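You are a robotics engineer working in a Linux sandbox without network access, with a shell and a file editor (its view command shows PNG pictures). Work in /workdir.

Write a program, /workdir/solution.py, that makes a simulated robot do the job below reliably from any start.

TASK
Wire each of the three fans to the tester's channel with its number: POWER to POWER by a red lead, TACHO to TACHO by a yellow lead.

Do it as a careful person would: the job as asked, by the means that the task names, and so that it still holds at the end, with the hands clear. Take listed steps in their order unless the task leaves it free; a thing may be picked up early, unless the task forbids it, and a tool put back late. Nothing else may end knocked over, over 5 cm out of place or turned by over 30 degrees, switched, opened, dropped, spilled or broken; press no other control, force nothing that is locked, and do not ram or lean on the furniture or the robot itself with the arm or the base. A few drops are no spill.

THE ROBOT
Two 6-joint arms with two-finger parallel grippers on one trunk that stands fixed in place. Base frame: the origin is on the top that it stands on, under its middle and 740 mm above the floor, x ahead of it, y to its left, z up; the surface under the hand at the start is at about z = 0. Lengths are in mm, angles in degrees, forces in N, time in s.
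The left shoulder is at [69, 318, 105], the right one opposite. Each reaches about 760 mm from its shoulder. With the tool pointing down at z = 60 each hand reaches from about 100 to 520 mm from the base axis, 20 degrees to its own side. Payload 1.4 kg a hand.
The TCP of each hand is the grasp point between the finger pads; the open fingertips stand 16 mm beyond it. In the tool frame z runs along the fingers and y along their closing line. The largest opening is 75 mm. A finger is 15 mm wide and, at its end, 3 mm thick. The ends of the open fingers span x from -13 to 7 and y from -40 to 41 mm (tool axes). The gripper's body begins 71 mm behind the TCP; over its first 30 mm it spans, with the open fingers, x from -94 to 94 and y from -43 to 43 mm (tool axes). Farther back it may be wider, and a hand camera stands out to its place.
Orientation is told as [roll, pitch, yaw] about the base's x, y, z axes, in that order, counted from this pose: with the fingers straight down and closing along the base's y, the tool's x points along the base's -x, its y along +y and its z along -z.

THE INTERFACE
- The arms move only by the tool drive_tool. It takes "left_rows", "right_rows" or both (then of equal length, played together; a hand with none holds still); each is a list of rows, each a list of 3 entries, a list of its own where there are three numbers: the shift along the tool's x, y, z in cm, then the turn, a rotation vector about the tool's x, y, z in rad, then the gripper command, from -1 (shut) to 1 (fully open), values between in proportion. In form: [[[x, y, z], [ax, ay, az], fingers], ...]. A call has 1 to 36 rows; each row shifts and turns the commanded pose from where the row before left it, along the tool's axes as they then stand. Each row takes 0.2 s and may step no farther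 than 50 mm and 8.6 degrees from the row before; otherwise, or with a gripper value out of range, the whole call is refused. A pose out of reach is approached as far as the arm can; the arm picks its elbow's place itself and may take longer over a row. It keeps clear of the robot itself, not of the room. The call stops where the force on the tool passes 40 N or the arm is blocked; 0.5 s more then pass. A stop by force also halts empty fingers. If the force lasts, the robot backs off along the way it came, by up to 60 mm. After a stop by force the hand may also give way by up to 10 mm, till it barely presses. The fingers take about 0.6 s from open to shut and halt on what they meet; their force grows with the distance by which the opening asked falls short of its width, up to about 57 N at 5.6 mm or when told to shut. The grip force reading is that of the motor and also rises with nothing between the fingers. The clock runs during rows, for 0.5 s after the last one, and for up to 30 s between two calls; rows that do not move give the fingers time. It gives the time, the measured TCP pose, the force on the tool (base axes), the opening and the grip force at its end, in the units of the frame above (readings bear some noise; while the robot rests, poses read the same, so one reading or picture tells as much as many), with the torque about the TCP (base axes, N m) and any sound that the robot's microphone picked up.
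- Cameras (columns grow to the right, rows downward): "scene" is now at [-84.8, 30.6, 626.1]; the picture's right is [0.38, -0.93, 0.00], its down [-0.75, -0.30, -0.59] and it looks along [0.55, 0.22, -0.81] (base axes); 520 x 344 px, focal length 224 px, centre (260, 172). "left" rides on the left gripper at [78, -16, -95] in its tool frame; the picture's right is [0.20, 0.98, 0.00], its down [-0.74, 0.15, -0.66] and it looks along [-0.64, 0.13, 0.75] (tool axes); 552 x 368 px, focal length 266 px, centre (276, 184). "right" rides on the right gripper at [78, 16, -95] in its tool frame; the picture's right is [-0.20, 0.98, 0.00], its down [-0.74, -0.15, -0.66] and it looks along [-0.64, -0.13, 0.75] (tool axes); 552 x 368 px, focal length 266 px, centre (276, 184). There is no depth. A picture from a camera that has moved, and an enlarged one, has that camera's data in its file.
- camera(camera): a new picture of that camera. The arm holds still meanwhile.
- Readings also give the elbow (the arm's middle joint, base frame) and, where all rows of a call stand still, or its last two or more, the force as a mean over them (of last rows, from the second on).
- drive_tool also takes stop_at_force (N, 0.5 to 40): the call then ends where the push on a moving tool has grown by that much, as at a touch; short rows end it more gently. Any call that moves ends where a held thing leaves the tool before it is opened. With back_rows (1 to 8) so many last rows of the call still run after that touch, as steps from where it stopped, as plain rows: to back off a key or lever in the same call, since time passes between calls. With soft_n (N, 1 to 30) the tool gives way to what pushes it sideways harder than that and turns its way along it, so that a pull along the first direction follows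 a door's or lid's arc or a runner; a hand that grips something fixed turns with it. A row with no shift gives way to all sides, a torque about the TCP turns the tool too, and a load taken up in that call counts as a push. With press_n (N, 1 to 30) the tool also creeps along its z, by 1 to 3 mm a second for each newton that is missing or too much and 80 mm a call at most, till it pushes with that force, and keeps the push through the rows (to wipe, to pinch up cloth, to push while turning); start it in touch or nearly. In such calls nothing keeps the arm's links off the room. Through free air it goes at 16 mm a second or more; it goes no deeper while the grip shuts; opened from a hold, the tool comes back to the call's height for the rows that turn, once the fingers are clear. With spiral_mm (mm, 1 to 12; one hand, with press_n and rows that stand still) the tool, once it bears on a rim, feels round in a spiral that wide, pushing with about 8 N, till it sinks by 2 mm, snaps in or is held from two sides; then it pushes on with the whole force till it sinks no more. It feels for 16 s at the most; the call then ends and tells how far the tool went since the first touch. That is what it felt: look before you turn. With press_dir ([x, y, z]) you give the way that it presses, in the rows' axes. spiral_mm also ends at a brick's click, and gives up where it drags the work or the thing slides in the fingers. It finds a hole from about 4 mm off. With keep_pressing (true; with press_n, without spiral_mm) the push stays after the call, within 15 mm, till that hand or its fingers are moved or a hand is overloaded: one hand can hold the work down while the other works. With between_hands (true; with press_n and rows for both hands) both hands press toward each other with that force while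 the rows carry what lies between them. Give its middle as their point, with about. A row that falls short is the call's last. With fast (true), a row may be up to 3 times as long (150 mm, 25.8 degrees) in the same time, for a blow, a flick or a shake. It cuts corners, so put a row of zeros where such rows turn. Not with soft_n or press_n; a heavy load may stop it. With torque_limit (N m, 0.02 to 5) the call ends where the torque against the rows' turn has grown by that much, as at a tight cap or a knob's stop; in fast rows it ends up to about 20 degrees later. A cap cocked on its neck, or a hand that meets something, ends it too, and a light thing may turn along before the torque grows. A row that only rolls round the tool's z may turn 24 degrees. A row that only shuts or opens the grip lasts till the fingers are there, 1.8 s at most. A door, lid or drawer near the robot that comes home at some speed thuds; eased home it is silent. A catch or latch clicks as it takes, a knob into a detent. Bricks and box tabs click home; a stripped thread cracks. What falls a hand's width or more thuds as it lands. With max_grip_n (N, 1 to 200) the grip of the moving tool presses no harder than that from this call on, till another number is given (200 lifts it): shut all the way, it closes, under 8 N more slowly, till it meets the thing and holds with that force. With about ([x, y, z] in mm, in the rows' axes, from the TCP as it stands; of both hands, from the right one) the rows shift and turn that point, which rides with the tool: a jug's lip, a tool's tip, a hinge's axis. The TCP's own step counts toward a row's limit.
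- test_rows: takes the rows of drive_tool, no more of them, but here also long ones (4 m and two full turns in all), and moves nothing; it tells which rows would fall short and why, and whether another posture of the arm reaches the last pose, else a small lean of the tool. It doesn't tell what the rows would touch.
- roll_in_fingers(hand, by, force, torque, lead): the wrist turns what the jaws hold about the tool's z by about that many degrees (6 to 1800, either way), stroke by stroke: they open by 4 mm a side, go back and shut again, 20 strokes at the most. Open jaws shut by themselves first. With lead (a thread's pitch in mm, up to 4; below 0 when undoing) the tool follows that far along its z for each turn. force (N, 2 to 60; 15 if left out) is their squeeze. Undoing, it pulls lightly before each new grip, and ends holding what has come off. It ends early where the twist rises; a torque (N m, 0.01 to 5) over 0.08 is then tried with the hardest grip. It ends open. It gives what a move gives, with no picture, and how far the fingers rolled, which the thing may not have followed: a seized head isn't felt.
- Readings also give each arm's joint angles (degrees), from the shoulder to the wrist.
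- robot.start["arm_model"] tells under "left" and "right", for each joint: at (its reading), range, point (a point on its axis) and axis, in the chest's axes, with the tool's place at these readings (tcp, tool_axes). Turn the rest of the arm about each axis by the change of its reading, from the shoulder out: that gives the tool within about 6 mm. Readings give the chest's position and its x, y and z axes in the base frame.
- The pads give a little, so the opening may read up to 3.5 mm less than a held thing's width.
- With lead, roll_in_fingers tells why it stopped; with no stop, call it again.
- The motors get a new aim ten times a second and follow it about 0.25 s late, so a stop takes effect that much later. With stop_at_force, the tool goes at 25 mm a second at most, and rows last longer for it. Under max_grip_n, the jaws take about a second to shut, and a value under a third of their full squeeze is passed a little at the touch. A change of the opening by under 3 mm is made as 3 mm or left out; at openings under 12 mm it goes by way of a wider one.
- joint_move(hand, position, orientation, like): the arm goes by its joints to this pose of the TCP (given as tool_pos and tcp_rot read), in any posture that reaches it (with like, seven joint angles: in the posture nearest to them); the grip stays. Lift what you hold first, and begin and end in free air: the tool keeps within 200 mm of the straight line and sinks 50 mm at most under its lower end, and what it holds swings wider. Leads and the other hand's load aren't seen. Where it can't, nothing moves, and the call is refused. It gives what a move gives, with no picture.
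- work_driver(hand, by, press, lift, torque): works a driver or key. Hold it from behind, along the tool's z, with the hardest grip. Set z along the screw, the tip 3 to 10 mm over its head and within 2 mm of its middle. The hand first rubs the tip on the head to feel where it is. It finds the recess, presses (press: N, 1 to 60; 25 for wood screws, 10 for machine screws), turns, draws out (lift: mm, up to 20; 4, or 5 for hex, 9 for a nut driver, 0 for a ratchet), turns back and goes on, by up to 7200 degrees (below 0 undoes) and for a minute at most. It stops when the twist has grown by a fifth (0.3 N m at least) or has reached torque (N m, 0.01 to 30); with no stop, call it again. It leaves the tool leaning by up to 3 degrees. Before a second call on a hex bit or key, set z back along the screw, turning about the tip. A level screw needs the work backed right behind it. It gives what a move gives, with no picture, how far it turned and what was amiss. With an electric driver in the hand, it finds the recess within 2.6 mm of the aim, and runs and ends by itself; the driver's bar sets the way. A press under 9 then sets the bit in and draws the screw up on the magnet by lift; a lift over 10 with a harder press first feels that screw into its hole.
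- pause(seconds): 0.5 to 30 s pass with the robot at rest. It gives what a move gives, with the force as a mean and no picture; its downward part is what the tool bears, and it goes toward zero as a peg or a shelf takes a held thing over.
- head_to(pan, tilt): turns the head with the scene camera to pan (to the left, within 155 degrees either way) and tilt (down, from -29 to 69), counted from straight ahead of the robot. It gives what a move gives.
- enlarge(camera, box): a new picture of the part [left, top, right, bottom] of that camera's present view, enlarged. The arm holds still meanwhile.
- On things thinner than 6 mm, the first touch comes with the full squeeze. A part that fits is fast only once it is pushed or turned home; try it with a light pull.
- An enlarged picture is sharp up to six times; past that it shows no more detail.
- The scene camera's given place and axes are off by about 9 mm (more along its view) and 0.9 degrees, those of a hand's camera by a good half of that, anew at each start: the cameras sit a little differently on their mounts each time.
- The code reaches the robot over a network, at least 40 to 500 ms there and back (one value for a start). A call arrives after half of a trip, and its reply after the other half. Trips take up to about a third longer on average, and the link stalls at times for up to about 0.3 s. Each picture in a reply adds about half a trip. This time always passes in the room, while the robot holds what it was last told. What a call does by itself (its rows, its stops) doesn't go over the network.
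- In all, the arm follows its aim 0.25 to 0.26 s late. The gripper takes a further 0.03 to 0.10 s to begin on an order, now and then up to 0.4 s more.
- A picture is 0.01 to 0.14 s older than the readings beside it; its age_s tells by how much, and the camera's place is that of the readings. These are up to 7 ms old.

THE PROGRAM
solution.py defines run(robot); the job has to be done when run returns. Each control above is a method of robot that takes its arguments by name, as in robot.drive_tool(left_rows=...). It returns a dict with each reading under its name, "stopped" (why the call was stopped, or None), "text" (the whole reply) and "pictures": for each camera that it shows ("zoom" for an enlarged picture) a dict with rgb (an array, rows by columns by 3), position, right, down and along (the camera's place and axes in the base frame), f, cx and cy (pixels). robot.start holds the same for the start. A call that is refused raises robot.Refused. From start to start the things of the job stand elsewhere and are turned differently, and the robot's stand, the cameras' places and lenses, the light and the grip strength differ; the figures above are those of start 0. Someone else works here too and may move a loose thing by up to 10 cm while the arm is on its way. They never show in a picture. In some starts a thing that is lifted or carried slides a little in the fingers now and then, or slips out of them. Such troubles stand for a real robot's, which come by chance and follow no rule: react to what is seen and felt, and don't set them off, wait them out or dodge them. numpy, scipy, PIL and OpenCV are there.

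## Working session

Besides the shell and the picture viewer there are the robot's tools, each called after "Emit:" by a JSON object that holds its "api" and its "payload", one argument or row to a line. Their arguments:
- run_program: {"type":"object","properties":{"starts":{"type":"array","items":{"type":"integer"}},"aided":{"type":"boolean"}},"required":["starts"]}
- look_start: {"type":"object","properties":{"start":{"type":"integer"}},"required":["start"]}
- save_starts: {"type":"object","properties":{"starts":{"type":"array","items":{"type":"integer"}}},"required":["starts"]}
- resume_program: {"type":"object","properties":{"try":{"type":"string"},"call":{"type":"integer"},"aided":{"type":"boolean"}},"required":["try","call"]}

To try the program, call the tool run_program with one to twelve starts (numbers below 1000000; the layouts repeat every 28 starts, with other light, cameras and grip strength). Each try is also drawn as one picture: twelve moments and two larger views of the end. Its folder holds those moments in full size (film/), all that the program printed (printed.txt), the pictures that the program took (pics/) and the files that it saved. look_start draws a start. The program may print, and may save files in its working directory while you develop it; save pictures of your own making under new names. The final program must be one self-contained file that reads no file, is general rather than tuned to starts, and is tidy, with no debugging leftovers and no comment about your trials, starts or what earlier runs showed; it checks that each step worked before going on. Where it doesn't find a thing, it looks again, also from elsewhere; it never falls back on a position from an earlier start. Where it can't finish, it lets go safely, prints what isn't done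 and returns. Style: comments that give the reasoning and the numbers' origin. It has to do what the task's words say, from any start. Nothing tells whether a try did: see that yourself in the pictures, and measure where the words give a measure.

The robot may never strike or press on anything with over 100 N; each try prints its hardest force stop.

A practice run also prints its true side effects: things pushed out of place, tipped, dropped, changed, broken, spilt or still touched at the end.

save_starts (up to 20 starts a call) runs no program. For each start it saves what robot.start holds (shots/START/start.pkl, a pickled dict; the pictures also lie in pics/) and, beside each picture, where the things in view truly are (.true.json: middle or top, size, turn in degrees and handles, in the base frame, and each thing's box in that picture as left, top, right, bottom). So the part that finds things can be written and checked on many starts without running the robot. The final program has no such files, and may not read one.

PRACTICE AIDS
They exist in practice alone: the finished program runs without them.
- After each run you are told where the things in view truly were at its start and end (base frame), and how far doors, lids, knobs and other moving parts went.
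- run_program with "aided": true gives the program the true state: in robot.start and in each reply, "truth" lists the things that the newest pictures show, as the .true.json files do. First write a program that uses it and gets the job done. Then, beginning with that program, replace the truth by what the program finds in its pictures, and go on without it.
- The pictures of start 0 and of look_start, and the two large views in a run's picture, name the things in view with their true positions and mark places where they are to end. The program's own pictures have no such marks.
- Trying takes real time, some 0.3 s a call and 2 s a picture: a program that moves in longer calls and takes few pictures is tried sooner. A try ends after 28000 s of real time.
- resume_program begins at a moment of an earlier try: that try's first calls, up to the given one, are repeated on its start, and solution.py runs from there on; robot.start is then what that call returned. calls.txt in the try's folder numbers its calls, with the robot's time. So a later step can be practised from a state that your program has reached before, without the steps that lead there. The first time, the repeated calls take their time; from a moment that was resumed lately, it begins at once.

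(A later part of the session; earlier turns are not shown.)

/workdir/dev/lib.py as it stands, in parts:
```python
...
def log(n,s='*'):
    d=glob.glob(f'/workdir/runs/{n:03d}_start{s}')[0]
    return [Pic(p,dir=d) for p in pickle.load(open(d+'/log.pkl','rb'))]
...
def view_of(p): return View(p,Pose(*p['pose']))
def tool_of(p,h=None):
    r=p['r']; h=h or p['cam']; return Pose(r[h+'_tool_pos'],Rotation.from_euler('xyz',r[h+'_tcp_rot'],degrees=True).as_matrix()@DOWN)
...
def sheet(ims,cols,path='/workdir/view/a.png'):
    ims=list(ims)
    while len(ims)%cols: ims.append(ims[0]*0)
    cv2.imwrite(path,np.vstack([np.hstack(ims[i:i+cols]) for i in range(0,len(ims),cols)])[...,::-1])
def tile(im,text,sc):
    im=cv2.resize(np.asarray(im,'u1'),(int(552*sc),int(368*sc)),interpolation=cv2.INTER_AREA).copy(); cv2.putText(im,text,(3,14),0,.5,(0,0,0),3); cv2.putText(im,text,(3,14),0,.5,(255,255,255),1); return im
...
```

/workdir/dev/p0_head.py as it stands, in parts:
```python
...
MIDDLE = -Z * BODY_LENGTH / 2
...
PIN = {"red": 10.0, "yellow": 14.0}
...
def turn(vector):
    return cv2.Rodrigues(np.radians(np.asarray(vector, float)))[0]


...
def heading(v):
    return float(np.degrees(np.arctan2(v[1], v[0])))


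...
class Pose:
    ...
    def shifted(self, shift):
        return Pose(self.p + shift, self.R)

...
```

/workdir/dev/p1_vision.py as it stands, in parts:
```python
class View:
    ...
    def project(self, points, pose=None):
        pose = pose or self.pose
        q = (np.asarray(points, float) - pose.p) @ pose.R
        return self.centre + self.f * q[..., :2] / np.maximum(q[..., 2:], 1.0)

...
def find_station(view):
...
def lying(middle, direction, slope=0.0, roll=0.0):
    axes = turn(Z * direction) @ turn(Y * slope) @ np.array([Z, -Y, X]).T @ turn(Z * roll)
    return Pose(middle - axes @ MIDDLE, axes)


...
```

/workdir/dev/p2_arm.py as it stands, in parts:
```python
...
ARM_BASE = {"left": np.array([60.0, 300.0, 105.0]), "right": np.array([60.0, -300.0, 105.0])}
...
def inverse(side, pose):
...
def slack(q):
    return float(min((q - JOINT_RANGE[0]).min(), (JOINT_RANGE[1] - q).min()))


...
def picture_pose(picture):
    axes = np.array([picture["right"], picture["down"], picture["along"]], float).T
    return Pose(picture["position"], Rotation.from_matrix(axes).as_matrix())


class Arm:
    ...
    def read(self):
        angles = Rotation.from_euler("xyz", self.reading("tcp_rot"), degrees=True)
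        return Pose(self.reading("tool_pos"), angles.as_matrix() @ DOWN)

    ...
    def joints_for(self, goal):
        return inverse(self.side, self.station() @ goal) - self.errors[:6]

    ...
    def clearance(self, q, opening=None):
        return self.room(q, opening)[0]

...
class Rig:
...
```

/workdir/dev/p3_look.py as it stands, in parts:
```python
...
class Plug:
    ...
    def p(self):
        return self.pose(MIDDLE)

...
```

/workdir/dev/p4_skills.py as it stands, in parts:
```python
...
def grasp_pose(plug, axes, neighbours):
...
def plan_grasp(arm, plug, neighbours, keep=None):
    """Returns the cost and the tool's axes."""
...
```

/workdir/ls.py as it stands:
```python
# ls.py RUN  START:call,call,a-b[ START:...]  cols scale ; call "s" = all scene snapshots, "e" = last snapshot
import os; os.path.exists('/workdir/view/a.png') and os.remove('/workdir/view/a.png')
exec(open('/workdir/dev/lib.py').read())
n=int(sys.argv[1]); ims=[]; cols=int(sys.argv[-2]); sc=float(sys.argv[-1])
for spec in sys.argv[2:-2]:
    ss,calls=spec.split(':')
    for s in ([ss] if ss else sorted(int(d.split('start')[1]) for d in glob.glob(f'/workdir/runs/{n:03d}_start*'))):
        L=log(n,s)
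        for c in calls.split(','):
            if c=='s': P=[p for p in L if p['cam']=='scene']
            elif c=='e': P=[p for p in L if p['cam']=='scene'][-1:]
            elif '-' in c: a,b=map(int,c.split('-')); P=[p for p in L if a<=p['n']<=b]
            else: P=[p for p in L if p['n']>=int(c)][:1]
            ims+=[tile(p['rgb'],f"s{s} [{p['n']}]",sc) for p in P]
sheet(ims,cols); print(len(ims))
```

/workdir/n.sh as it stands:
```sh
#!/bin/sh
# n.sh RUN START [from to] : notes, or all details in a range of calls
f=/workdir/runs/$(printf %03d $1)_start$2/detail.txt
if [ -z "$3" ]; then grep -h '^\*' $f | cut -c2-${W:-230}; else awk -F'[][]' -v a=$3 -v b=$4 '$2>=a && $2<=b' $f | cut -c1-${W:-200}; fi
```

View /workdir/view/a.png

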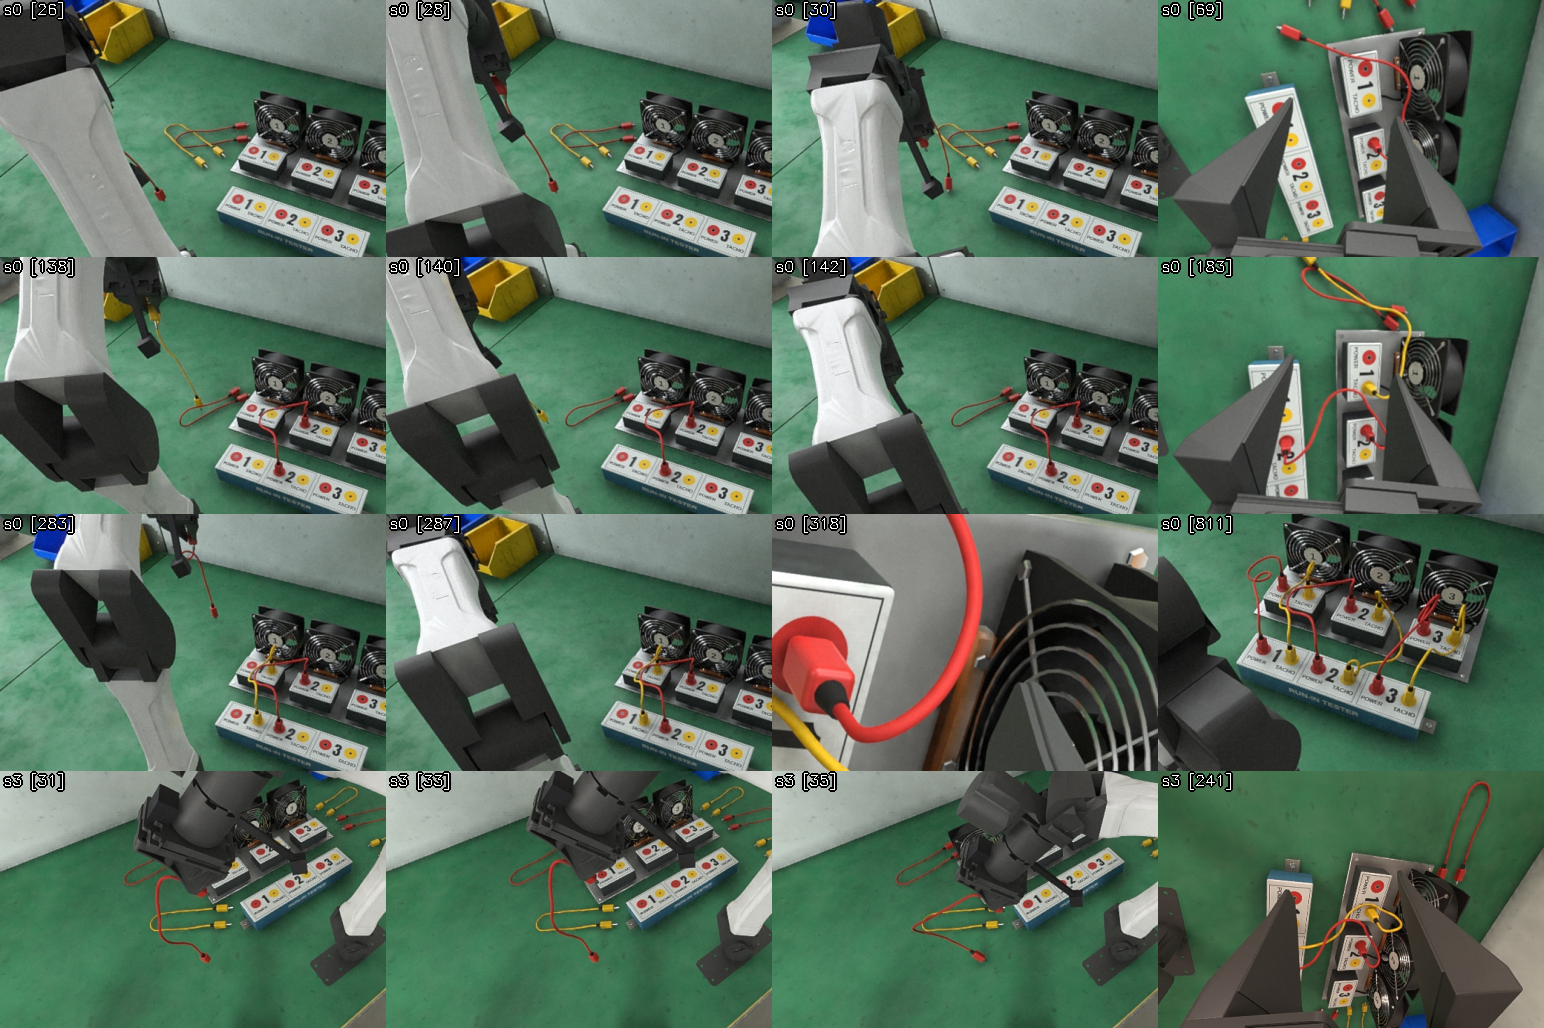

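```bash
cd /workdir; W=330 ./n.sh 24 0 413 429 | grep -v orient;  grep -h press_n runs/024_start0/detail.txt | sed -e 's/stopped in row [0-9]* (left hand)://; s/; the commanded.*since the first touch//; s/{.*}//' | cut -c1-210; cat > /tmp/t.py <<'EOF'
exec(open('/workdir/dev/lib.py').read())
for s,calls in ((0,(26,28,30,138,140,142,283,285,287,390,392,394,619,621,623)),(3,(31,33,35,146,148,150))):
    L=log(24,s)
    for c in calls:
        i=next(i for i,p in enumerate(L) if p['n']>=c); p=L[i]; S=Pose(*next(q['station'] for q in L[i::-1] if 'station' in q)).inverse()
        h='left' if s==0 else 'right'; t=S(tool_of(p,h).p)
        print(s,p['n'],t.round(),[(x['name'][0],S(x['centre']).round().astype(int).tolist(),round(x.get('tilt',0))) for x in p['truth'] if 'plug' in x['name'] and abs(S(x['centre'])[1])>170 and S(x['centre'])[1]*t[1]>0])
EOF
python3 /tmp/t.py
```

```text
[413] drive l t797.9 [127. -26.  95.] yaw 0 tilt 15 F[1.3, -0.3, 0.1] w13.0   
[415] drive l t802.5 [127. -26.  78.] yaw 0 tilt 17 F[-0.7, -0.8, -2.9] w13.0 {'press_n': 25, 'spiral_mm': 4} stopped in row 10 (left hand): it sank and bears again, or is held from two sides; the commanded pose is now t ['the left tool went since the first touch=[-1.1, 0.5, -5.6]']
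*[416] insert ('fan', 2, 'yellow') yaw 0 tip [-0.1  0.5  5.6] 0.4 217 -> [  1.    0.1 -11.1] []
[417] drive l t806.0 [127. -25. 102.] yaw 0 tilt 17 F[-0.9, -0.5, -1.0] w13.0   
[419] drive l t807.7 [128. -26. 109.] yaw 0 tilt 16 F[-2.2, 0.8, -0.4] w13.0   
[420] hold [-4.7  0.3 32.7] 15 0.92
[422] drive l t810.2 [126. -25.  95.] yaw 0 tilt 15 F[-0.2, 1.3, -1.4] w13.0   
[424] drive l t811.9 [127. -25.  91.] yaw 0 tilt 15 F[1.6, -0.4, 0.3] w13.0   
[426] drive l t813.6 [127. -25.  90.] yaw 0 tilt 15 F[1.2, 0.4, 0.0] w13.0   
[428] drive l t832.6 [128. -24.  76.] yaw -0 tilt 17 F[-4.8, 1.7, 12.0] w13.0 {'press_n': 25, 'spiral_mm': 4}  ['the left tool went since the first touch=[0.0, 1.0, -2.6]']
*[429] insert ('fan', 2, 'yellow') yaw 0 tip [-0.5  0.6  1.1] 0.5 203 -> [  1.6  -0.1 -11.2] []
[52] drive l t124.7 [129.  25.  80.] yaw -1 tilt 22 F[-6.3, 2.2, 9.5] w13.0   ['the left tool went since the first touch=[0.3, -0.2, 0.1]']
[63] drive l t141.2 [125.  25.  72.] yaw -1 tilt 23 F[-0.3, 0.3, -1.6] w13.0   it sank and bears again, or is held from two sides=[-2.6, 0.4, -8.8]', 'heard=snap']
[122] drive l t247.0 [-14.  26.  68.] yaw -1 tilt 28 F[-2.2, -0.2, -1.5] w13.0   it sank and bears again, or is held from two sides=[-0.8, 0.5, -6.9]', 'heard=snap']
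[163] drive l t328.7 [126. 107.  78.] yaw 10 tilt 18 F[-0.4, -0.3, -1.5] w13.0   it sank and bears again, or is held from two sides=[-0.9, 0.0, -5.5]']
[176] drive l t344.4 [126. 108.  74.] yaw 10 tilt 18 F[1.3, -1.4, 0.8] w13.0   it sank and bears again, or is held from two sides=[-0.9, 0.0, -9.1]', 'heard=snap']
[229] drive l t429.4 [-14.  77.  74.] yaw -10 tilt 21 F[-2.4, -0.5, -1.1] w13.0   it sank and bears again, or is held from two sides=[-0.7, 0.2, -9.1]', 'heard=snap']
[308] drive l t597.1 [116. 161.  65.] yaw 0 tilt 44 F[-0.5, -1.0, -2.1] w13.0   it sank and bears again, or is held from two sides=[-1.0, 0.0, -7.6]', 'heard=snap']
[369] drive l t704.8 [-17. 129.  75.] yaw -10 tilt 25 F[-3.0, -1.7, 0.4] w13.0   it sank and bears again, or is held from two sides=[-0.5, -0.2, -7.2]', 'heard=snap']
[415] drive l t802.5 [127. -26.  78.] yaw 0 tilt 17 F[-0.7, -0.8, -2.9] w13.0   it sank and bears again, or is held from two sides=[-1.1, 0.5, -5.6]']
[428] drive l t832.6 [128. -24.  76.] yaw -0 tilt 17 F[-4.8, 1.7, 12.0] w13.0   ['the left tool went since the first touch=[0.0, 1.0, -2.6]']
[439] drive l t861.7 [127. -26.  76.] yaw 1 tilt 18 F[-3.8, 1.9, 11.5] w13.0   ['the left tool went since the first touch=[-0.3, 0.2, -5.3]']
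[535] drive l t1077.5 [118. -29.  67.] yaw 10 tilt 34 F[-1.3, 0.8, -2.6] w12.7   it sank and bears again, or is held from two sides=[-1.6, 0.2, -10.3]', 'heard=snap']
[603] drive l t1229.0 [-17. -25.  77.] yaw -0 tilt 24 F[-1.1, 0.0, -0.1] w13.0   it sank and bears again, or is held from two sides=[-0.1, 0.4, -9.5]', 'heard=snap']
[644] drive l t1313.5 [ 127. -106.   79.] yaw -10 tilt 14 F[-0.6, 0.1, -2.5] w13.0   it sank and bears again, or is held from two sides=[-0.9, 0.5, -6.7]', 'heard=snap']
[695] drive l t1395.5 [-18. -73.  69.] yaw -1 tilt 30 F[0.2, 0.5, -1.4] w13.0   it sank and bears again, or is held from two sides=[-0.7, 0.1, -7.0]', 'heard=snap']
[741] drive l t1490.5 [ 125. -159.   81.] yaw 0 tilt 18 F[-0.4, 0.8, -3.5] w13.0   it sank and bears again, or is held from two sides=[-1.4, 1.0, -6.6]']
[752] drive l t1505.2 [ 125. -160.   79.] yaw 0 tilt 16 F[-0.7, -1.6, -1.7] w13.0   it sank and bears again, or is held from two sides=[-1.3, 0.9, -9.6]', 'heard=snap']
[804] drive l t1586.4 [ -17. -128.   70.] yaw 9 tilt 23 F[0.2, 0.1, -3.4] w13.0   it sank and bears again, or is held from two sides=[-1.4, 0.5, -12.7]', 'heard=snap']
0 26 [-120.  244.  326.] [('r', [-117, 246, 318], 17), ('r', [-60, 276, 57], 3), ('r', [198, 231, 7], 90), ('r', [240, 260, 7], 90), ('y', [86, 284, 7], 89), ('y', [135, 264, 7], 90)]
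0 28 [-52. 266. 327.] [('r', [-50, 269, 316], 27), ('r', [-27, 287, 44], 8), ('r', [198, 231, 7], 90), ('r', [240, 260, 7], 90), ('y', [86, 284, 7], 89), ('y', [135, 264, 7], 90)]
0 30 [-46. 249. 217.] [('r', [-42, 252, 207], 27), ('r', [2, 293, 18], 45), ('r', [198, 231, 7], 90), ('r', [240, 260, 7], 90), ('y', [86, 284, 7], 89), ('y', [135, 264, 7], 90)]
0 138 [ 43. 268. 323.] [('r', [192, 227, 7], 90), ('r', [202, 256, 8], 86), ('y', [43, 269, 311], 36), ('y', [111, 299, 34], 3)]
0 140 [-48. 339. 325.] [('r', [192, 227, 7], 90), ('r', [203, 256, 8], 85), ('y', [-48, 340, 313], 36), ('y', [29, 361, 39], 10)]
0 142 [-43. 324. 217.] [('r', [192, 227, 7], 90), ('r', [203, 256, 8], 85), ('y', [-43, 326, 205], 36), ('y', [10, 387, 16], 53)]
0 283 [149. 265. 322.] [('r', [163, 272, 313], 26), ('r', [215, 304, 102], 4)]
0 285 [-43. 388. 326.] [('r', [-35, 402, 317], 26), ('r', [-12, 460, 102], 4)]
0 287 [-38. 373. 217.] [('r', [-29, 387, 207], 26), ('r', [-6, 456, 24], 7)]
0 390 [-106. -228.  327.] [('r', [69, -252, 7], 90), ('r', [117, -258, 7], 90), ('y', [-108, -231, 314], 36), ('y', [-64, -277, 43], 6)]
0 392 [ -74. -214.  327.] [('r', [69, -252, 7], 90), ('r', [117, -258, 7], 90), ('y', [-77, -216, 314], 36), ('y', [-56, -276, 40], 3)]
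0 394 [ -64. -200.  219.] [('r', [69, -252, 7], 90), ('r', [117, -258, 7], 90), ('y', [-66, -202, 206], 36), ('y', [-39, -282, 21], 38)]
0 619 [  36. -236.  322.] [('r', [34, -237, 307], 48), ('r', [94, -274, 29], 6)]
0 621 [ -87. -277.  323.] [('r', [-89, -277, 308], 48), ('r', [-13, -320, 33], 11)]
0 623 [ -76. -264.  213.] [('r', [-79, -265, 198], 48), ('r', [-41, -339, 15], 53)]
3 31 [-100.  247.  339.] [('r', [-85, 240, 308], 29), ('r', [-34, 285, 40], 5), ('r', [312, 193, 7], 90), ('r', [360, 198, 7], 90), ('y', [40, 220, 7], 90), ('y', [80, 194, 7], 90)]
3 33 [-82. 232. 341.] [('r', [-68, 226, 311], 28), ('r', [-35, 280, 40], 2), ('r', [312, 193, 7], 90), ('r', [360, 198, 7], 90), ('y', [40, 220, 7], 90), ('y', [80, 194, 7], 90)]
3 35 [-70. 220. 232.] [('r', [-55, 212, 201], 28), ('r', [-19, 282, 19], 40), ('r', [312, 193, 7], 90), ('r', [360, 198, 7], 90), ('y', [40, 220, 7], 90), ('y', [80, 194, 7], 90)]
3 146 [ 14. 253. 337.] [('r', [311, 193, 7], 90), ('r', [359, 198, 7], 90), ('y', [23, 245, 307], 43), ('y', [87, 269, 28], 7)]
3 148 [-77. 312. 339.] [('r', [311, 193, 7], 90), ('r', [359, 198, 7], 90), ('y', [-63, 304, 308], 43), ('y', [11, 331, 31], 11)]
3 150 [-67. 299. 230.] [('r', [359, 198, 7], 90), ('y', [-54, 289, 198], 43), ('y', [-8, 357, 15], 56)]
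```

```bash
cd /workdir; cat > solution.py <<'EOF'
import numpy as np
def run(robot):
    d=[np.sin(np.radians(15)),0,np.cos(np.radians(15))]
    def show(o): print(o['clock'],o['left_tool_pos'],o['left_tcp_rot'],o['left_wrist_force'],o['stopped'],o.get('heard'))
    show(robot.start)
    for n in (15,20,25,30):
        o=robot.drive_tool(left_rows=[[[0,0,0],[0,0,0],-1]]*15,press_n=n,press_dir=d); show(o)
        if o.get('heard'): break
EOF
```

```text
(no output)
```

Emit:
{"api": "resume_program", "payload": {
  "try": "024_start0",
  "call": 415
}}

```text
start 0: the program ran to its end; ended at 817 s after 4 calls; force stops 0; side effects: ri yellow0 a is still touched; ri yellow0 is still touched; picture: runs/025_start0/film.png
truly, at the start (base frame, mm): red test lead middle [261.0, 489.0, 3.0]; red plug middle [183.0, 420.0, 7.0], turned -115.0 degrees; red plug middle [223.0, 393.0, 7.0], turned -114.0 degrees; red test lead middle [355.0, -164.0, 3.0]; red plug middle [345.0, -62.0, 7.0], turned -94.0 degrees; red plug middle [393.0, -68.0, 7.0], turned -81.0 degrees; red test lead middle [441.0, 520.0, 4.0]; red plug middle [475.0, 422.0, 7.0], turned -154.0 degrees; red plug middle [517.0, 450.0, 7.0], turned -96.0 degrees; yellow test lead middle [178.0, -107.0, 3.0]; yellow plug middle [184.0, -2.0, 7.0], turned -105.0 degrees; yellow plug middle [230.0, -16.0, 7.0], turned -113.0 degrees; yellow test lead middle [424.0, 562.0, 4.0]; yellow plug middle [364.0, 476.0, 7.0], turned -108.0 degrees; yellow plug middle [412.0, 455.0, 7.0], turned -38.0 degrees; yellow test lead middle [468.0, -138.0, 3.0]
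truly, at the end (base frame, mm): red test lead middle [362.0, 261.0, 96.0]; red plug middle [417.0, 221.0, 60.0], turned 179.0 degrees; red plug middle [277.0, 221.0, 60.0], turned -1.0 degrees; red test lead middle [355.0, -164.0, 3.0]; red plug middle [345.0, -62.0, 7.0], turned -94.0 degrees; red plug middle [393.0, -68.0, 7.0], turned -81.0 degrees; red test lead middle [365.0, 365.0, 100.0]; red plug middle [418.0, 356.0, 60.0], turned 1.0 degrees; red plug middle [277.0, 321.0, 59.0], turned -10.0 degrees; yellow test lead middle [423.0, 85.0, 69.0]; yellow plug middle [315.0, -7.0, 10.0], turned -138.0 degrees; yellow test lead middle [377.0, 309.0, 78.0]; yellow plug middle [418.0, 304.0, 57.0], turned -170.0 degrees; yellow plug middle [277.0, 269.0, 57.0], turned -11.0 degrees; yellow test lead middle [468.0, -138.0, 3.0]; yellow plug middle [477.0, -33.0, 7.0], turned 72.0 degrees
802.5 [406.4, 170.1, 77.8] [0.0, -17.3, 0.3] [-0.1, -0.3, -2.6] stopped in row 10 (left hand): it sank and bears again, or is held from two sides; the commanded pose is now the measured one None
806.2 [406.2, 170.5, 76.1] [-0.5, -18.6, 0.5] [-0.5, 0.2, 16.3] None None
809.9 [406.1, 170.5, 75.3] [-0.8, -19.4, 0.5] [-3.6, 1.3, 21.7] None None
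813.6 [405.8, 170.7, 74.0] [-1.0, -19.8, 0.5] [-5.7, 0.2, 25.2] None None
817.3 [405.6, 171.3, 70.5] [-0.9, -19.8, 0.4] [-7.2, 2.0, 30.0] None None
```

```bash
cd /workdir; cat > /tmp/t.py <<'EOF'
exec(open('/workdir/dev/lib.py').read())
L=log(24,0); ims=[]
for c in (51,53,62,64,162,164,175,177,228,230,414,416,427,429,438,440,534,536,602,604,740,742,751,753,803,805):
    p=next(p for p in L if p['n']>=c); t=tool_of(p).p
    x=min((x for x in p['truth'] if 'plug' in x['name']),key=lambda x:np.linalg.norm(x['centre']-t))
    P=Pose(*p['pose']); M=Pose(*p['mount']); pl=P@M.inverse()@Pose(*p['held'])
    print(p['n'],x['name'],x['centre'],'tilt',x['tilt'],'| est mid',pl(MIDDLE).round(1),np.degrees(pl.R[:2,2]).round(1),{k:v for k,v in x.items() if k not in('name','centre','tilt','box','size')} if c==416 else '')
    if c in(414,416,429,440,177,164):
        v=view_of(p); u=v.project(pl([0,0,-5])).astype(int); ims.append(tile(cv2.resize(p['rgb'][u[1]-46:u[1]+46,u[0]-69:u[0]+69],None,fx=4,fy=4,interpolation=cv2.INTER_CUBIC),str(c),.8))
sheet(ims,3)
EOF
python3 /tmp/t.py
```

```text
51 red plug [415.0, 220.0, 76.0] tilt 1 | est mid [140.   25.4  74.8] [0.2 0.1] 
53 red plug [419.0, 220.0, 69.0] tilt 2 | est mid [144.2  24.9  67.1] [0.8 0.5] 
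62 red plug [415.0, 221.0, 76.0] tilt 1 | est mid [139.7  25.8  74.1] [0.  0.1] 
64 red plug [416.0, 221.0, 60.0] tilt 3 | est mid [140.9  26.2  58.2] [ 2.  -0.3] 
162 yellow plug [415.0, 303.0, 78.0] tilt 1 | est mid [139.7 108.5  78.5] [0.2 0.2] 
164 yellow plug [416.0, 304.0, 61.0] tilt 3 | est mid [140.2 109.2  62.1] [2.2 0.4] 
175 yellow plug [416.0, 303.0, 74.0] tilt 0 | est mid [139.8 108.8  74.4] [-0.4 -0. ] 
177 yellow plug [416.0, 304.0, 57.0] tilt 3 | est mid [140.4 109.4  58.2] [2. 0.] 
228 yellow plug [276.0, 269.0, 74.0] tilt 1 | est mid [ 0.2 73.6 75.6] [-0.2  0. ] 
230 yellow plug [276.0, 269.0, 57.0] tilt 2 | est mid [ 0.2 74.2 58.5] [ 1.2 -0.4] 
414 yellow plug [416.0, 169.0, 78.0] tilt 1 | est mid [140.1 -25.4  78.6] [-0.4 -0.1] 
416 yellow plug [416.0, 169.0, 61.0] tilt 3 | est mid [140.1 -25.4  61.9] [ 1.8 -1. ] {'yaw': 0.0, 'foot_top_z': [35.0, 87.0]}
427 yellow plug [415.0, 169.0, 73.0] tilt 1 | est mid [139.7 -25.5  74.1] [-0.5  0.1] 
429 yellow plug [416.0, 170.0, 61.0] tilt 2 | est mid [140.8 -25.4  61.8] [ 1.6 -1.5] 
438 yellow plug [416.0, 169.0, 75.0] tilt 1 | est mid [140.1 -25.9  76.2] [0.2 0.2] 
440 yellow plug [416.0, 169.0, 61.0] tilt 2 | est mid [140.4 -25.7  61.9] [ 1.2 -0.4] 
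534 yellow plug [419.0, 169.0, 76.0] tilt 2 | est mid [140.4 -26.5  78.8] [ 0.2 -0.1] 
536 yellow plug [417.0, 169.0, 57.0] tilt 0 | est mid [137.9 -26.   60. ] [ 2.4 -0.4] 
602 yellow plug [277.0, 169.0, 73.0] tilt 0 | est mid [ -0.4 -25.9  75.2] [-0.2  0.1] 
604 yellow plug [277.0, 169.0, 57.0] tilt 0 | est mid [ -0.  -26.   59.3] [ 1.5 -0.8] 
740 red plug [417.0, 87.0, 60.0] tilt 2 | est mid [ 139.5 -161.4   75.7] [ 0.  -0.2] 
742 red plug [417.0, 87.0, 60.0] tilt 2 | est mid [ 138.7 -160.3   62.8] [ 1.9 -1.9] 
751 red plug [417.0, 87.0, 60.0] tilt 2 | est mid [ 139.4 -161.4   77.5] [-0.2  0.2] 
753 red plug [417.0, 87.0, 60.0] tilt 2 | est mid [ 139.  -160.6   59.9] [ 1.  -1.2] 
803 red plug [278.0, 121.0, 60.0] tilt 3 | est mid [   0.2 -126.2   76.4] [ 0.2 -0.1] 
805 red plug [278.0, 121.0, 60.0] tilt 3 | est mid [  -1.6 -125.9   60.4] [ 1.1 -1.2] 
```

View /workdir/view/a.png

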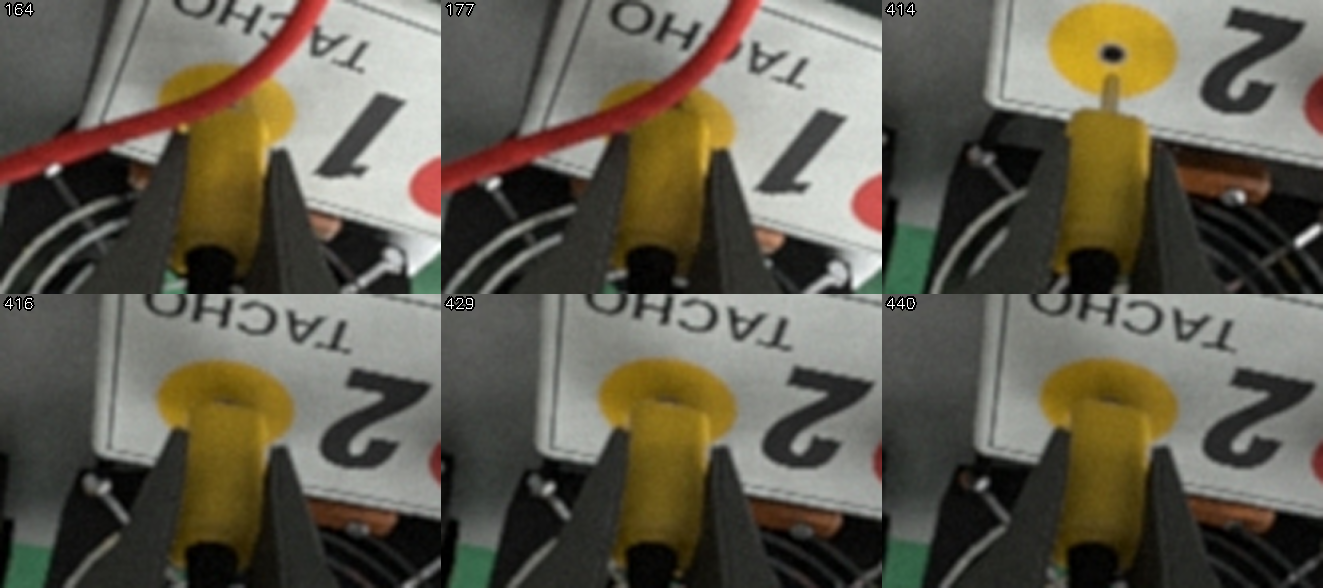

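```bash
cd /workdir; cat > solution.py <<'EOF'
import numpy as np
def run(robot):
    d=np.array([np.sin(np.radians(15)),0,np.cos(np.radians(15))]); tip=np.array([-4.7,0,32.7])+10*d
    def show(o): print(o['clock'],o['left_tool_pos'],o['left_tcp_rot'],o['left_wrist_force'],o['stopped'],o.get('heard'))
    show(robot.start)
    a=np.radians(1.0)
    for name,rows in (('settle',[[0,0,0]]*6),('pitch+',[[0,a,0]]*4),('pitch-',[[0,-a,0]]*8),('pitch+',[[0,a,0]]*4),('roll+',[[a,0,0]]*3),('roll-',[[-a,0,0]]*6),('roll+',[[a,0,0]]*3)):
        o=robot.drive_tool(left_rows=[[[0,0,0],r,-1] for r in rows],press_n=15,press_dir=d.tolist(),about=tip.tolist()); print(name,end=' '); show(o)
        if o.get('heard'): break
EOF
```

```text
(no output)
```

Emit:
{"api": "resume_program", "payload": {
  "try": "024_start0",
  "call": 415
}}

```text
start 0: the program ran to its end; ended at 806 s after 2 calls; force stops 0; side effects: ri yellow0 a is still touched; ri yellow0 is still touched; picture: runs/026_start0/film.png
truly, at the start (base frame, mm): red test lead middle [261.0, 489.0, 3.0]; red plug middle [183.0, 420.0, 7.0], turned -115.0 degrees; red plug middle [223.0, 393.0, 7.0], turned -114.0 degrees; red test lead middle [355.0, -164.0, 3.0]; red plug middle [345.0, -62.0, 7.0], turned -94.0 degrees; red plug middle [393.0, -68.0, 7.0], turned -81.0 degrees; red test lead middle [441.0, 520.0, 4.0]; red plug middle [475.0, 422.0, 7.0], turned -154.0 degrees; red plug middle [517.0, 450.0, 7.0], turned -96.0 degrees; yellow test lead middle [178.0, -107.0, 3.0]; yellow plug middle [184.0, -2.0, 7.0], turned -105.0 degrees; yellow plug middle [230.0, -16.0, 7.0], turned -113.0 degrees; yellow test lead middle [424.0, 562.0, 4.0]; yellow plug middle [364.0, 476.0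, 7.0], turned -108.0 degrees; yellow plug middle [412.0, 455.0, 7.0], turned -38.0 degrees; yellow test lead middle [468.0, -138.0, 3.0]
truly, at the end (base frame, mm): red test lead middle [362.0, 261.0, 96.0]; red plug middle [417.0, 221.0, 60.0], turned 179.0 degrees; red plug middle [277.0, 221.0, 60.0], turned -1.0 degrees; red test lead middle [355.0, -164.0, 3.0]; red plug middle [345.0, -62.0, 7.0], turned -94.0 degrees; red plug middle [393.0, -68.0, 7.0], turned -81.0 degrees; red test lead middle [365.0, 365.0, 100.0]; red plug middle [418.0, 356.0, 60.0], turned 1.0 degrees; red plug middle [277.0, 321.0, 59.0], turned -10.0 degrees; yellow test lead middle [425.0, 85.0, 65.0]; yellow plug middle [417.0, 169.0, 57.0], turned -1.0 degrees; yellow plug middle [314.0, -8.0, 11.0], turned -138.0 degrees; yellow test lead middle [377.0, 309.0, 78.0]; yellow plug middle [418.0, 304.0, 57.0], turned -170.0 degrees; yellow plug middle [277.0, 269.0, 57.0], turned -11.0 degrees; yellow test lead middle [468.0, -138.0, 3.0]
802.5 [406.4, 170.1, 77.8] [0.0, -17.3, 0.3] [-0.1, -0.3, -2.6] stopped in row 10 (left hand): it sank and bears again, or is held from two sides; the commanded pose is now the measured one None
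settle 804.4 [406.3, 169.9, 76.5] [-0.2, -17.9, 0.3] [2.0, -0.5, 15.4] None None
pitch+ 805.9 [408.0, 170.4, 73.0] [-0.2, -14.9, 0.1] [-5.2, 1.7, 12.4] None snap
```

```bash
cd /workdir; cat >> dev/lib.py <<'EOF'
def fake_arm(n,s,call,side=None):
    "an Arm as it was at a picture of a run"
    p=next(p for p in log(n,s) if p['n']>=call and 'station' in p)
    rig=Rig.__new__(Rig); rig.reply=p['r']; rig.seated=set(p['seated']); rig.sounds=[]
    rig.posts=np.array([[0, 0, 35, 700]] + [[*b[:2], 50, 150] for b in ARM_BASE.values()], float)
    a=Arm.__new__(Arm); a.rig=rig; a.side=side or p['cam']; a.errors=p['errors'].copy(); a.errors[6:]=0; rig.station=Pose(*p['station'])
    a.mount=Pose(*p['mount']); a.held=p['held'] and Pose(*p['held']); a.opening=30; a.aim=a.read
    q=next(q for q in log(n,s) if q['cam']==a.side and q['f']<300); a.lens=View(q,a.mount)
    return a
EOF
cat > /tmp/t.py <<'EOF'
exec(open('/workdir/dev/lib.py').read())
a=fake_arm(24,3,241); print(a.base, a.errors.round(1))
for P,h in (((344,194,7),-84),((297,189,7),-84)):
    plug=Plug('red',lying(np.array(P,float),h),1); R=[]
    for pitch in (35,48,62,70,80,90,100,115,130,-35,-48,-62,-70,-80,-90,-100,-110,-120,-130):
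        for roll in range(0,360,10):
            for skew in (0,12,-12,24,-24,36,-36,48,-48):
                axes = plug.pose.R @ turn(Z * roll) @ turn(X * skew) @ turn(-Y * pitch)
                if axes[2,2]>-.5: continue
                pose,sunk,b=grasp_pose(plug,axes,[]); q=a.joints_for(pose)
                if slack(q)>0:
                    c=a.clearance(q,30)
                    if c>-3: R.append((abs(skew),pitch,roll,skew,round(slack(q)),round(slack(a.joints_for(pose.shifted(45*Z)))),round(c),round(sunk),q.round().astype(int).tolist()))
    print(P,len(R)); [print(' ',r[1:]) for r in sorted(R)[:12]]
EOF
python3 /tmp/t.py; ./n.sh 24 3 233 237; ./n.sh 24 0 252 256;  ./n.sh 24 0 269 279; python3 ls.py 24 0:236,254,271,274 4 .7
```

```text
[-203.40371696    9.45901901  105.        ] [ 0.9  0.5  0.5  3.6  3.  -1.6  0.   0.   0. ]
(344, 194, 7) 9
  (-130, 180, 12, 12, -7, 0, -2, [4, 71, 33, 63, -42, 106])
  (-120, 200, -12, 4, -7, 5, 3, [6, 72, 24, 66, -32, 79])
  (115, 10, -12, 9, -7, -1, 5, [16, 65, 29, 62, -24, -64])
  (-120, 210, -24, 11, -7, 1, 6, [7, 68, 31, 59, -30, 67])
  (-100, 200, -24, 3, -7, 0, 6, [12, 69, 23, 67, -10, 74])
  (-110, 210, -36, 6, -7, 2, 7, [11, 68, 26, 62, -17, 59])
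  (-110, 220, -48, 29, 17, -2, 10, [12, 55, 49, 44, -13, 48])
  (-100, 210, -48, 20, -7, 0, 8, [14, 59, 40, 52, -6, 51])
  (35, 90, -48, 9, -7, 5, 7, [31, 70, 29, 52, 45, 3])
(297, 189, 7) 103
  (-120, 200, 0, 25, 11, 4, 142, [6, 41, 52, 61, -33, 93])
  (-90, 200, 0, 15, -7, 5, 139, [16, 43, 40, 73, 1, 102])
  (-80, 200, 0, 6, -7, 4, 137, [20, 50, 27, 82, 12, 106])
  (-70, 210, 0, 7, 7, 5, 139, [25, 37, 53, 63, 26, 111])
  (-62, 210, 0, 2, -7, 5, 138, [28, 43, 44, 72, 34, 116])
  (130, 20, 0, 27, 2, 6, 142, [11, 39, 50, 61, -41, -81])
  (130, 30, 0, 37, 37, -2, 137, [12, 28, 73, 40, -39, -81])
  (-130, 180, 12, 10, -7, 0, 138, [4, 52, 36, 78, -42, 106])
  (-130, 210, -12, 24, -7, 2, 143, [4, 47, 45, 64, -42, 75])
  (-120, 190, 12, 11, 8, 5, 140, [7, 42, 51, 65, -32, 107])
  (-120, 200, 12, 11, 11, 4, 143, [7, 32, 70, 46, -32, 107])
  (-120, 210, -12, 30, 13, 6, 146, [6, 40, 54, 58, -32, 79])
[233] orient 358
*[233] insert ('tester', 1, 'yellow') yaw -10 tip [ 0.2 -0.6  1.8] 0.3 405 -> [  0.5  -0.2 -14.1] ['snap']
[234] drive r t404.8 [-15.  77.  68.] yaw -9 tilt 23 F[-0.1, 0.5, 1.2] w25.8   
[235] drive r t408.3 [-60.  85. 134.] yaw -9 tilt 22 F[0.7, -0.9, 0.0] w25.8   
*[236] TROUBLE no clear way for the arm
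[252] doubt 0.85 y(28,75,85)@-50/s55r-4q32
*[252] survey 1 [r(198,216,8)@-34q91, r(205,240,7)@-3q100]
[253] drive l t475.1 [198. 206. 242.] yaw 81 tilt -8 F[-5.5, -3.9, -5.5] w30.2   
[254] drive l t481.7 [188. 217.  59.] yaw 140 tilt -29 F[0.3, 0.9, -0.1] w30.2   
[255] relocate r(192,218,7)@-37q51
[255] relocate r(192,218,7)@-37q51
*[255] TROUBLE the red plug isn't where it was seen
[269] doubt 0.99 y(94,97,7)@-140q0
*[269] survey 1 [r(197,216,8)@-33q89, r(205,240,7)@-4q100]
[270] drive l t513.8 [194. 204. 241.] yaw 82 tilt -9 F[8.6, 3.8, 5.9] w30.5   
[271] drive l t520.5 [188. 218.  60.] yaw 141 tilt -29 F[1.1, 0.1, 0.1] w30.5   
[272] relocate r(193,218,7)@-37q55
*[272] grasp r(193,218,7)@-37q55 yaw 137 tilt/lean [-30.  12.] cost 33
[273] drive l t523.2 [186. 222.  42.] yaw 137 tilt -30 F[0.8, 0.2, 0.3] w30.5   
[274] relocate r(194,218,12)@-34/s-14r10q77
[275] drive l t525.0 [185. 222.  34.] yaw 140 tilt -30 F[0.9, 1.2, -0.3] w30.5   
[276] relocate r(193,218,11)@-35/s-12r10q80
[277] drive l t527.7 [192. 224.  32.] yaw 139 tilt -32 F[-2.1, -2.5, 4.9] w30.5   
[278] drive l t529.8 [195. 225.  30.] yaw 140 tilt -33 F[3.8, 4.0, 2.3] w13.4 {'max_grip_n': 20}  
[279] drive l t532.1 [194. 228.  58.] yaw 140 tilt -31 F[-0.4, -0.4, -0.5] w13.4   
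4
```

View /workdir/view/a.png

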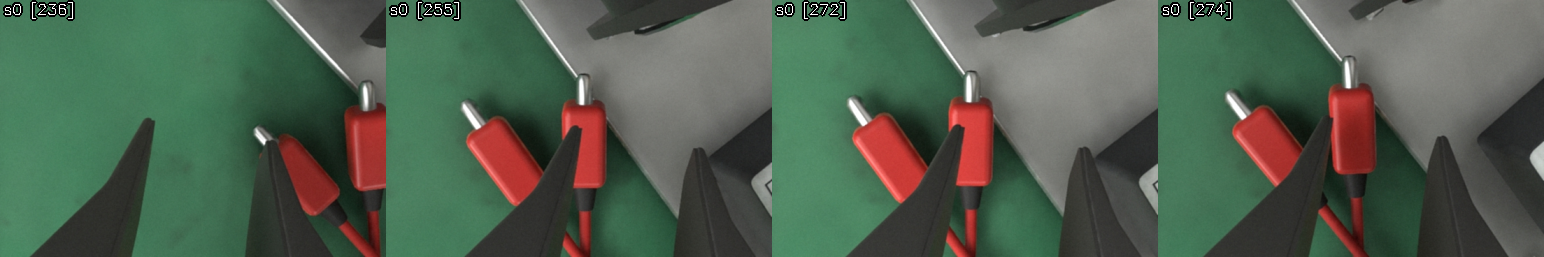

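```bash
cd /workdir; cat > /tmp/t.py <<'EOF'
exec(open('/workdir/dev/lib.py').read())
import json
base={'left':fake_arm(24,0,14),'right':fake_arm(24,3,18)}
for s in range(28):
    st=pickle.load(open(f'shots/{s}/start.pkl','rb')); p=st['pictures']['scene']; v=View(p,picture_pose(p)); _,S=find_station(v)
    side=min(ARM_BASE,key=lambda k:np.linalg.norm(S.inverse()(ARM_BASE[k]))); a=base[side]; a.rig.station=S; a.errors[:]=0
    T=json.load(open(f'shots/{s}/pics/000_scene.true.json')); T=T if isinstance(T,list) else T['things']
    pl=[Plug(c,g,sc) for c in PIN for sc,g in []]
    out=[]
    for t in T:
        c=S.inverse()(t.get('centre',t.get('middle')))
        if 'lead' in t['name'] and c[0]>170 or 'lead' in t['name'] and c[0]<-90:
            near=[S.inverse()(u['centre']) for u in T if u['name']==t['name'].split()[0]+' plug' and np.linalg.norm(np.array(u['centre'])-t['centre'])<125]
            txt=f"L({c[0]:.0f},{c[1]:.0f})"
            if near:
                h=heading(np.mean(near,0)-c); txt+=f"@{h:.0f}:"+' '.join(f"({q[0]:.0f},{q[1]:.0f})={plan_grasp(a,Plug('red',lying(np.r_[q[:2],7],h),1),[])[0]:.0f}" for q in near)
            out.append(txt)
    print(s,side[0],a.base[:2].round(),' | '.join(out))
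EOF
python3 /tmp/t.py
```

```text
0 l [-203.  111.] L(178,331)@-57:(212,233)=22 (254,261)=15 | L(205,-327)
1 l [-218.   96.] L(245,385)@-91:(220,284)=41 (268,284)=56 | L(208,-333)
2 l [-206.   96.] L(225,357)@-109:(169,270)=30 (214,254)=39 | L(331,-342)
3 r [-230.    0.] L(297,287) | L(215,-368)@100:(173,-271)=52 (220,-263)=60
4 l [-170.   54.] L(-103,302)@-97:(-140,205)=15 (-92,199)=15 | L(235,315) | L(239,-348)@66:(260,-244)=90 (303,-264)=92
5 r [-175.  -23.] L(277,342)@-106:(225,252)=52 (272,239)=64 | L(-118,-370)@64:(-94,-268)=16 (-51,-289)=16 | L(298,-331)
6 r [-218.   -6.] L(315,329)@-116:(249,249)=77 (292,228)=inf | L(301,-331)
7 r [-209.    5.] L(247,324)@-109:(191,236)=39 (237,221)=64 | L(-138,-237)@52:(-73,-155)=15
8 r [-245.  156.] L(170,397)@-62:(196,296)=15 (238,319)=22
9 r [-235.  154.] L(293,288)@-68:(308,185)=inf (354,204)=35
10 l [-197.  125.] L(-122,285)@-59:(-91,186)=15 (-49,211)=15 | L(312,354) | L(222,-326)@65:(243,-223)=91 (287,-244)=inf
11 l [-218.  111.] L(193,373)@-96:(158,276)=29 (206,271)=30 | L(-109,-290)@57:(-73,-191)=19 (-33,-218)=21 | L(196,-328)
12 l [-221.  102.] L(297,-347)
13 l [-209.   87.] L(225,350)@-90:(225,247)=34 | L(251,-330)@53:(293,-234)=95 (331,-262)=153
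14 r [-206.   18.] L(-98,335)@-81:(-106,232)=16 (-58,240)=16 | L(295,339)@-79:(291,235)=156 (338,245)=101 | L(180,-359)
15 r [-247.  137.] L(230,363)@-72:(238,260)=22 (284,275)=31
16 r [-224.   21.] L(173,362)@-81:(164,260)=30 (212,267)=38 | L(-106,-275)@79:(-110,-170)=16 (-63,-179)=16 | L(206,-328)
17 r [-246.  159.] L(257,374)@-93:(228,274)=31 (276,271)=53 | L(-153,-312)@62:(-126,-211)=30 (-84,-234)=30 | L(172,-360)
18 l [-230.   96.] L(254,341)@-93:(248,237)=58 | L(247,-366)@93:(241,-261)=193
19 r [-242.  146.] L(249,380)@-98:(211,283)=37 (259,276)=55 | L(-129,-293)@73:(-122,-188)=24 (-76,-202)=30 | L(180,-365)
20 r [-223.   27.] L(252,374)@-113:(191,290)=52 (235,272)=77 | L(214,-405)
21 l [-218.  108.] L(-158,-256)@66:(-139,-152)=16 (-95,-172)=20
22 l [-215.  114.] L(-128,329)@-58:(-74,242)=15 | L(317,293) | L(282,-324)@107:(229,-233)=164 (275,-219)=inf
23 r [-230.    6.] L(230,-362)@112:(191,-264)=52
24 l [-224.  102.] L(290,333)@-128:(226,251)=44 | L(306,-329)@98:(269,-230)=inf (316,-224)=inf
25 l [-224.   99.] L(-110,241)@-61:(-60,151)=22 | L(199,-330)@77:(198,-224)=62 (245,-235)=117
26 l [-227.  111.] L(310,295) | L(-91,-359)@78:(-94,-254)=31 (-47,-264)=31 | L(244,-351)@108:(190,-260)=140 (236,-246)=inf
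27 l [-212.  102.] L(322,-331)
```

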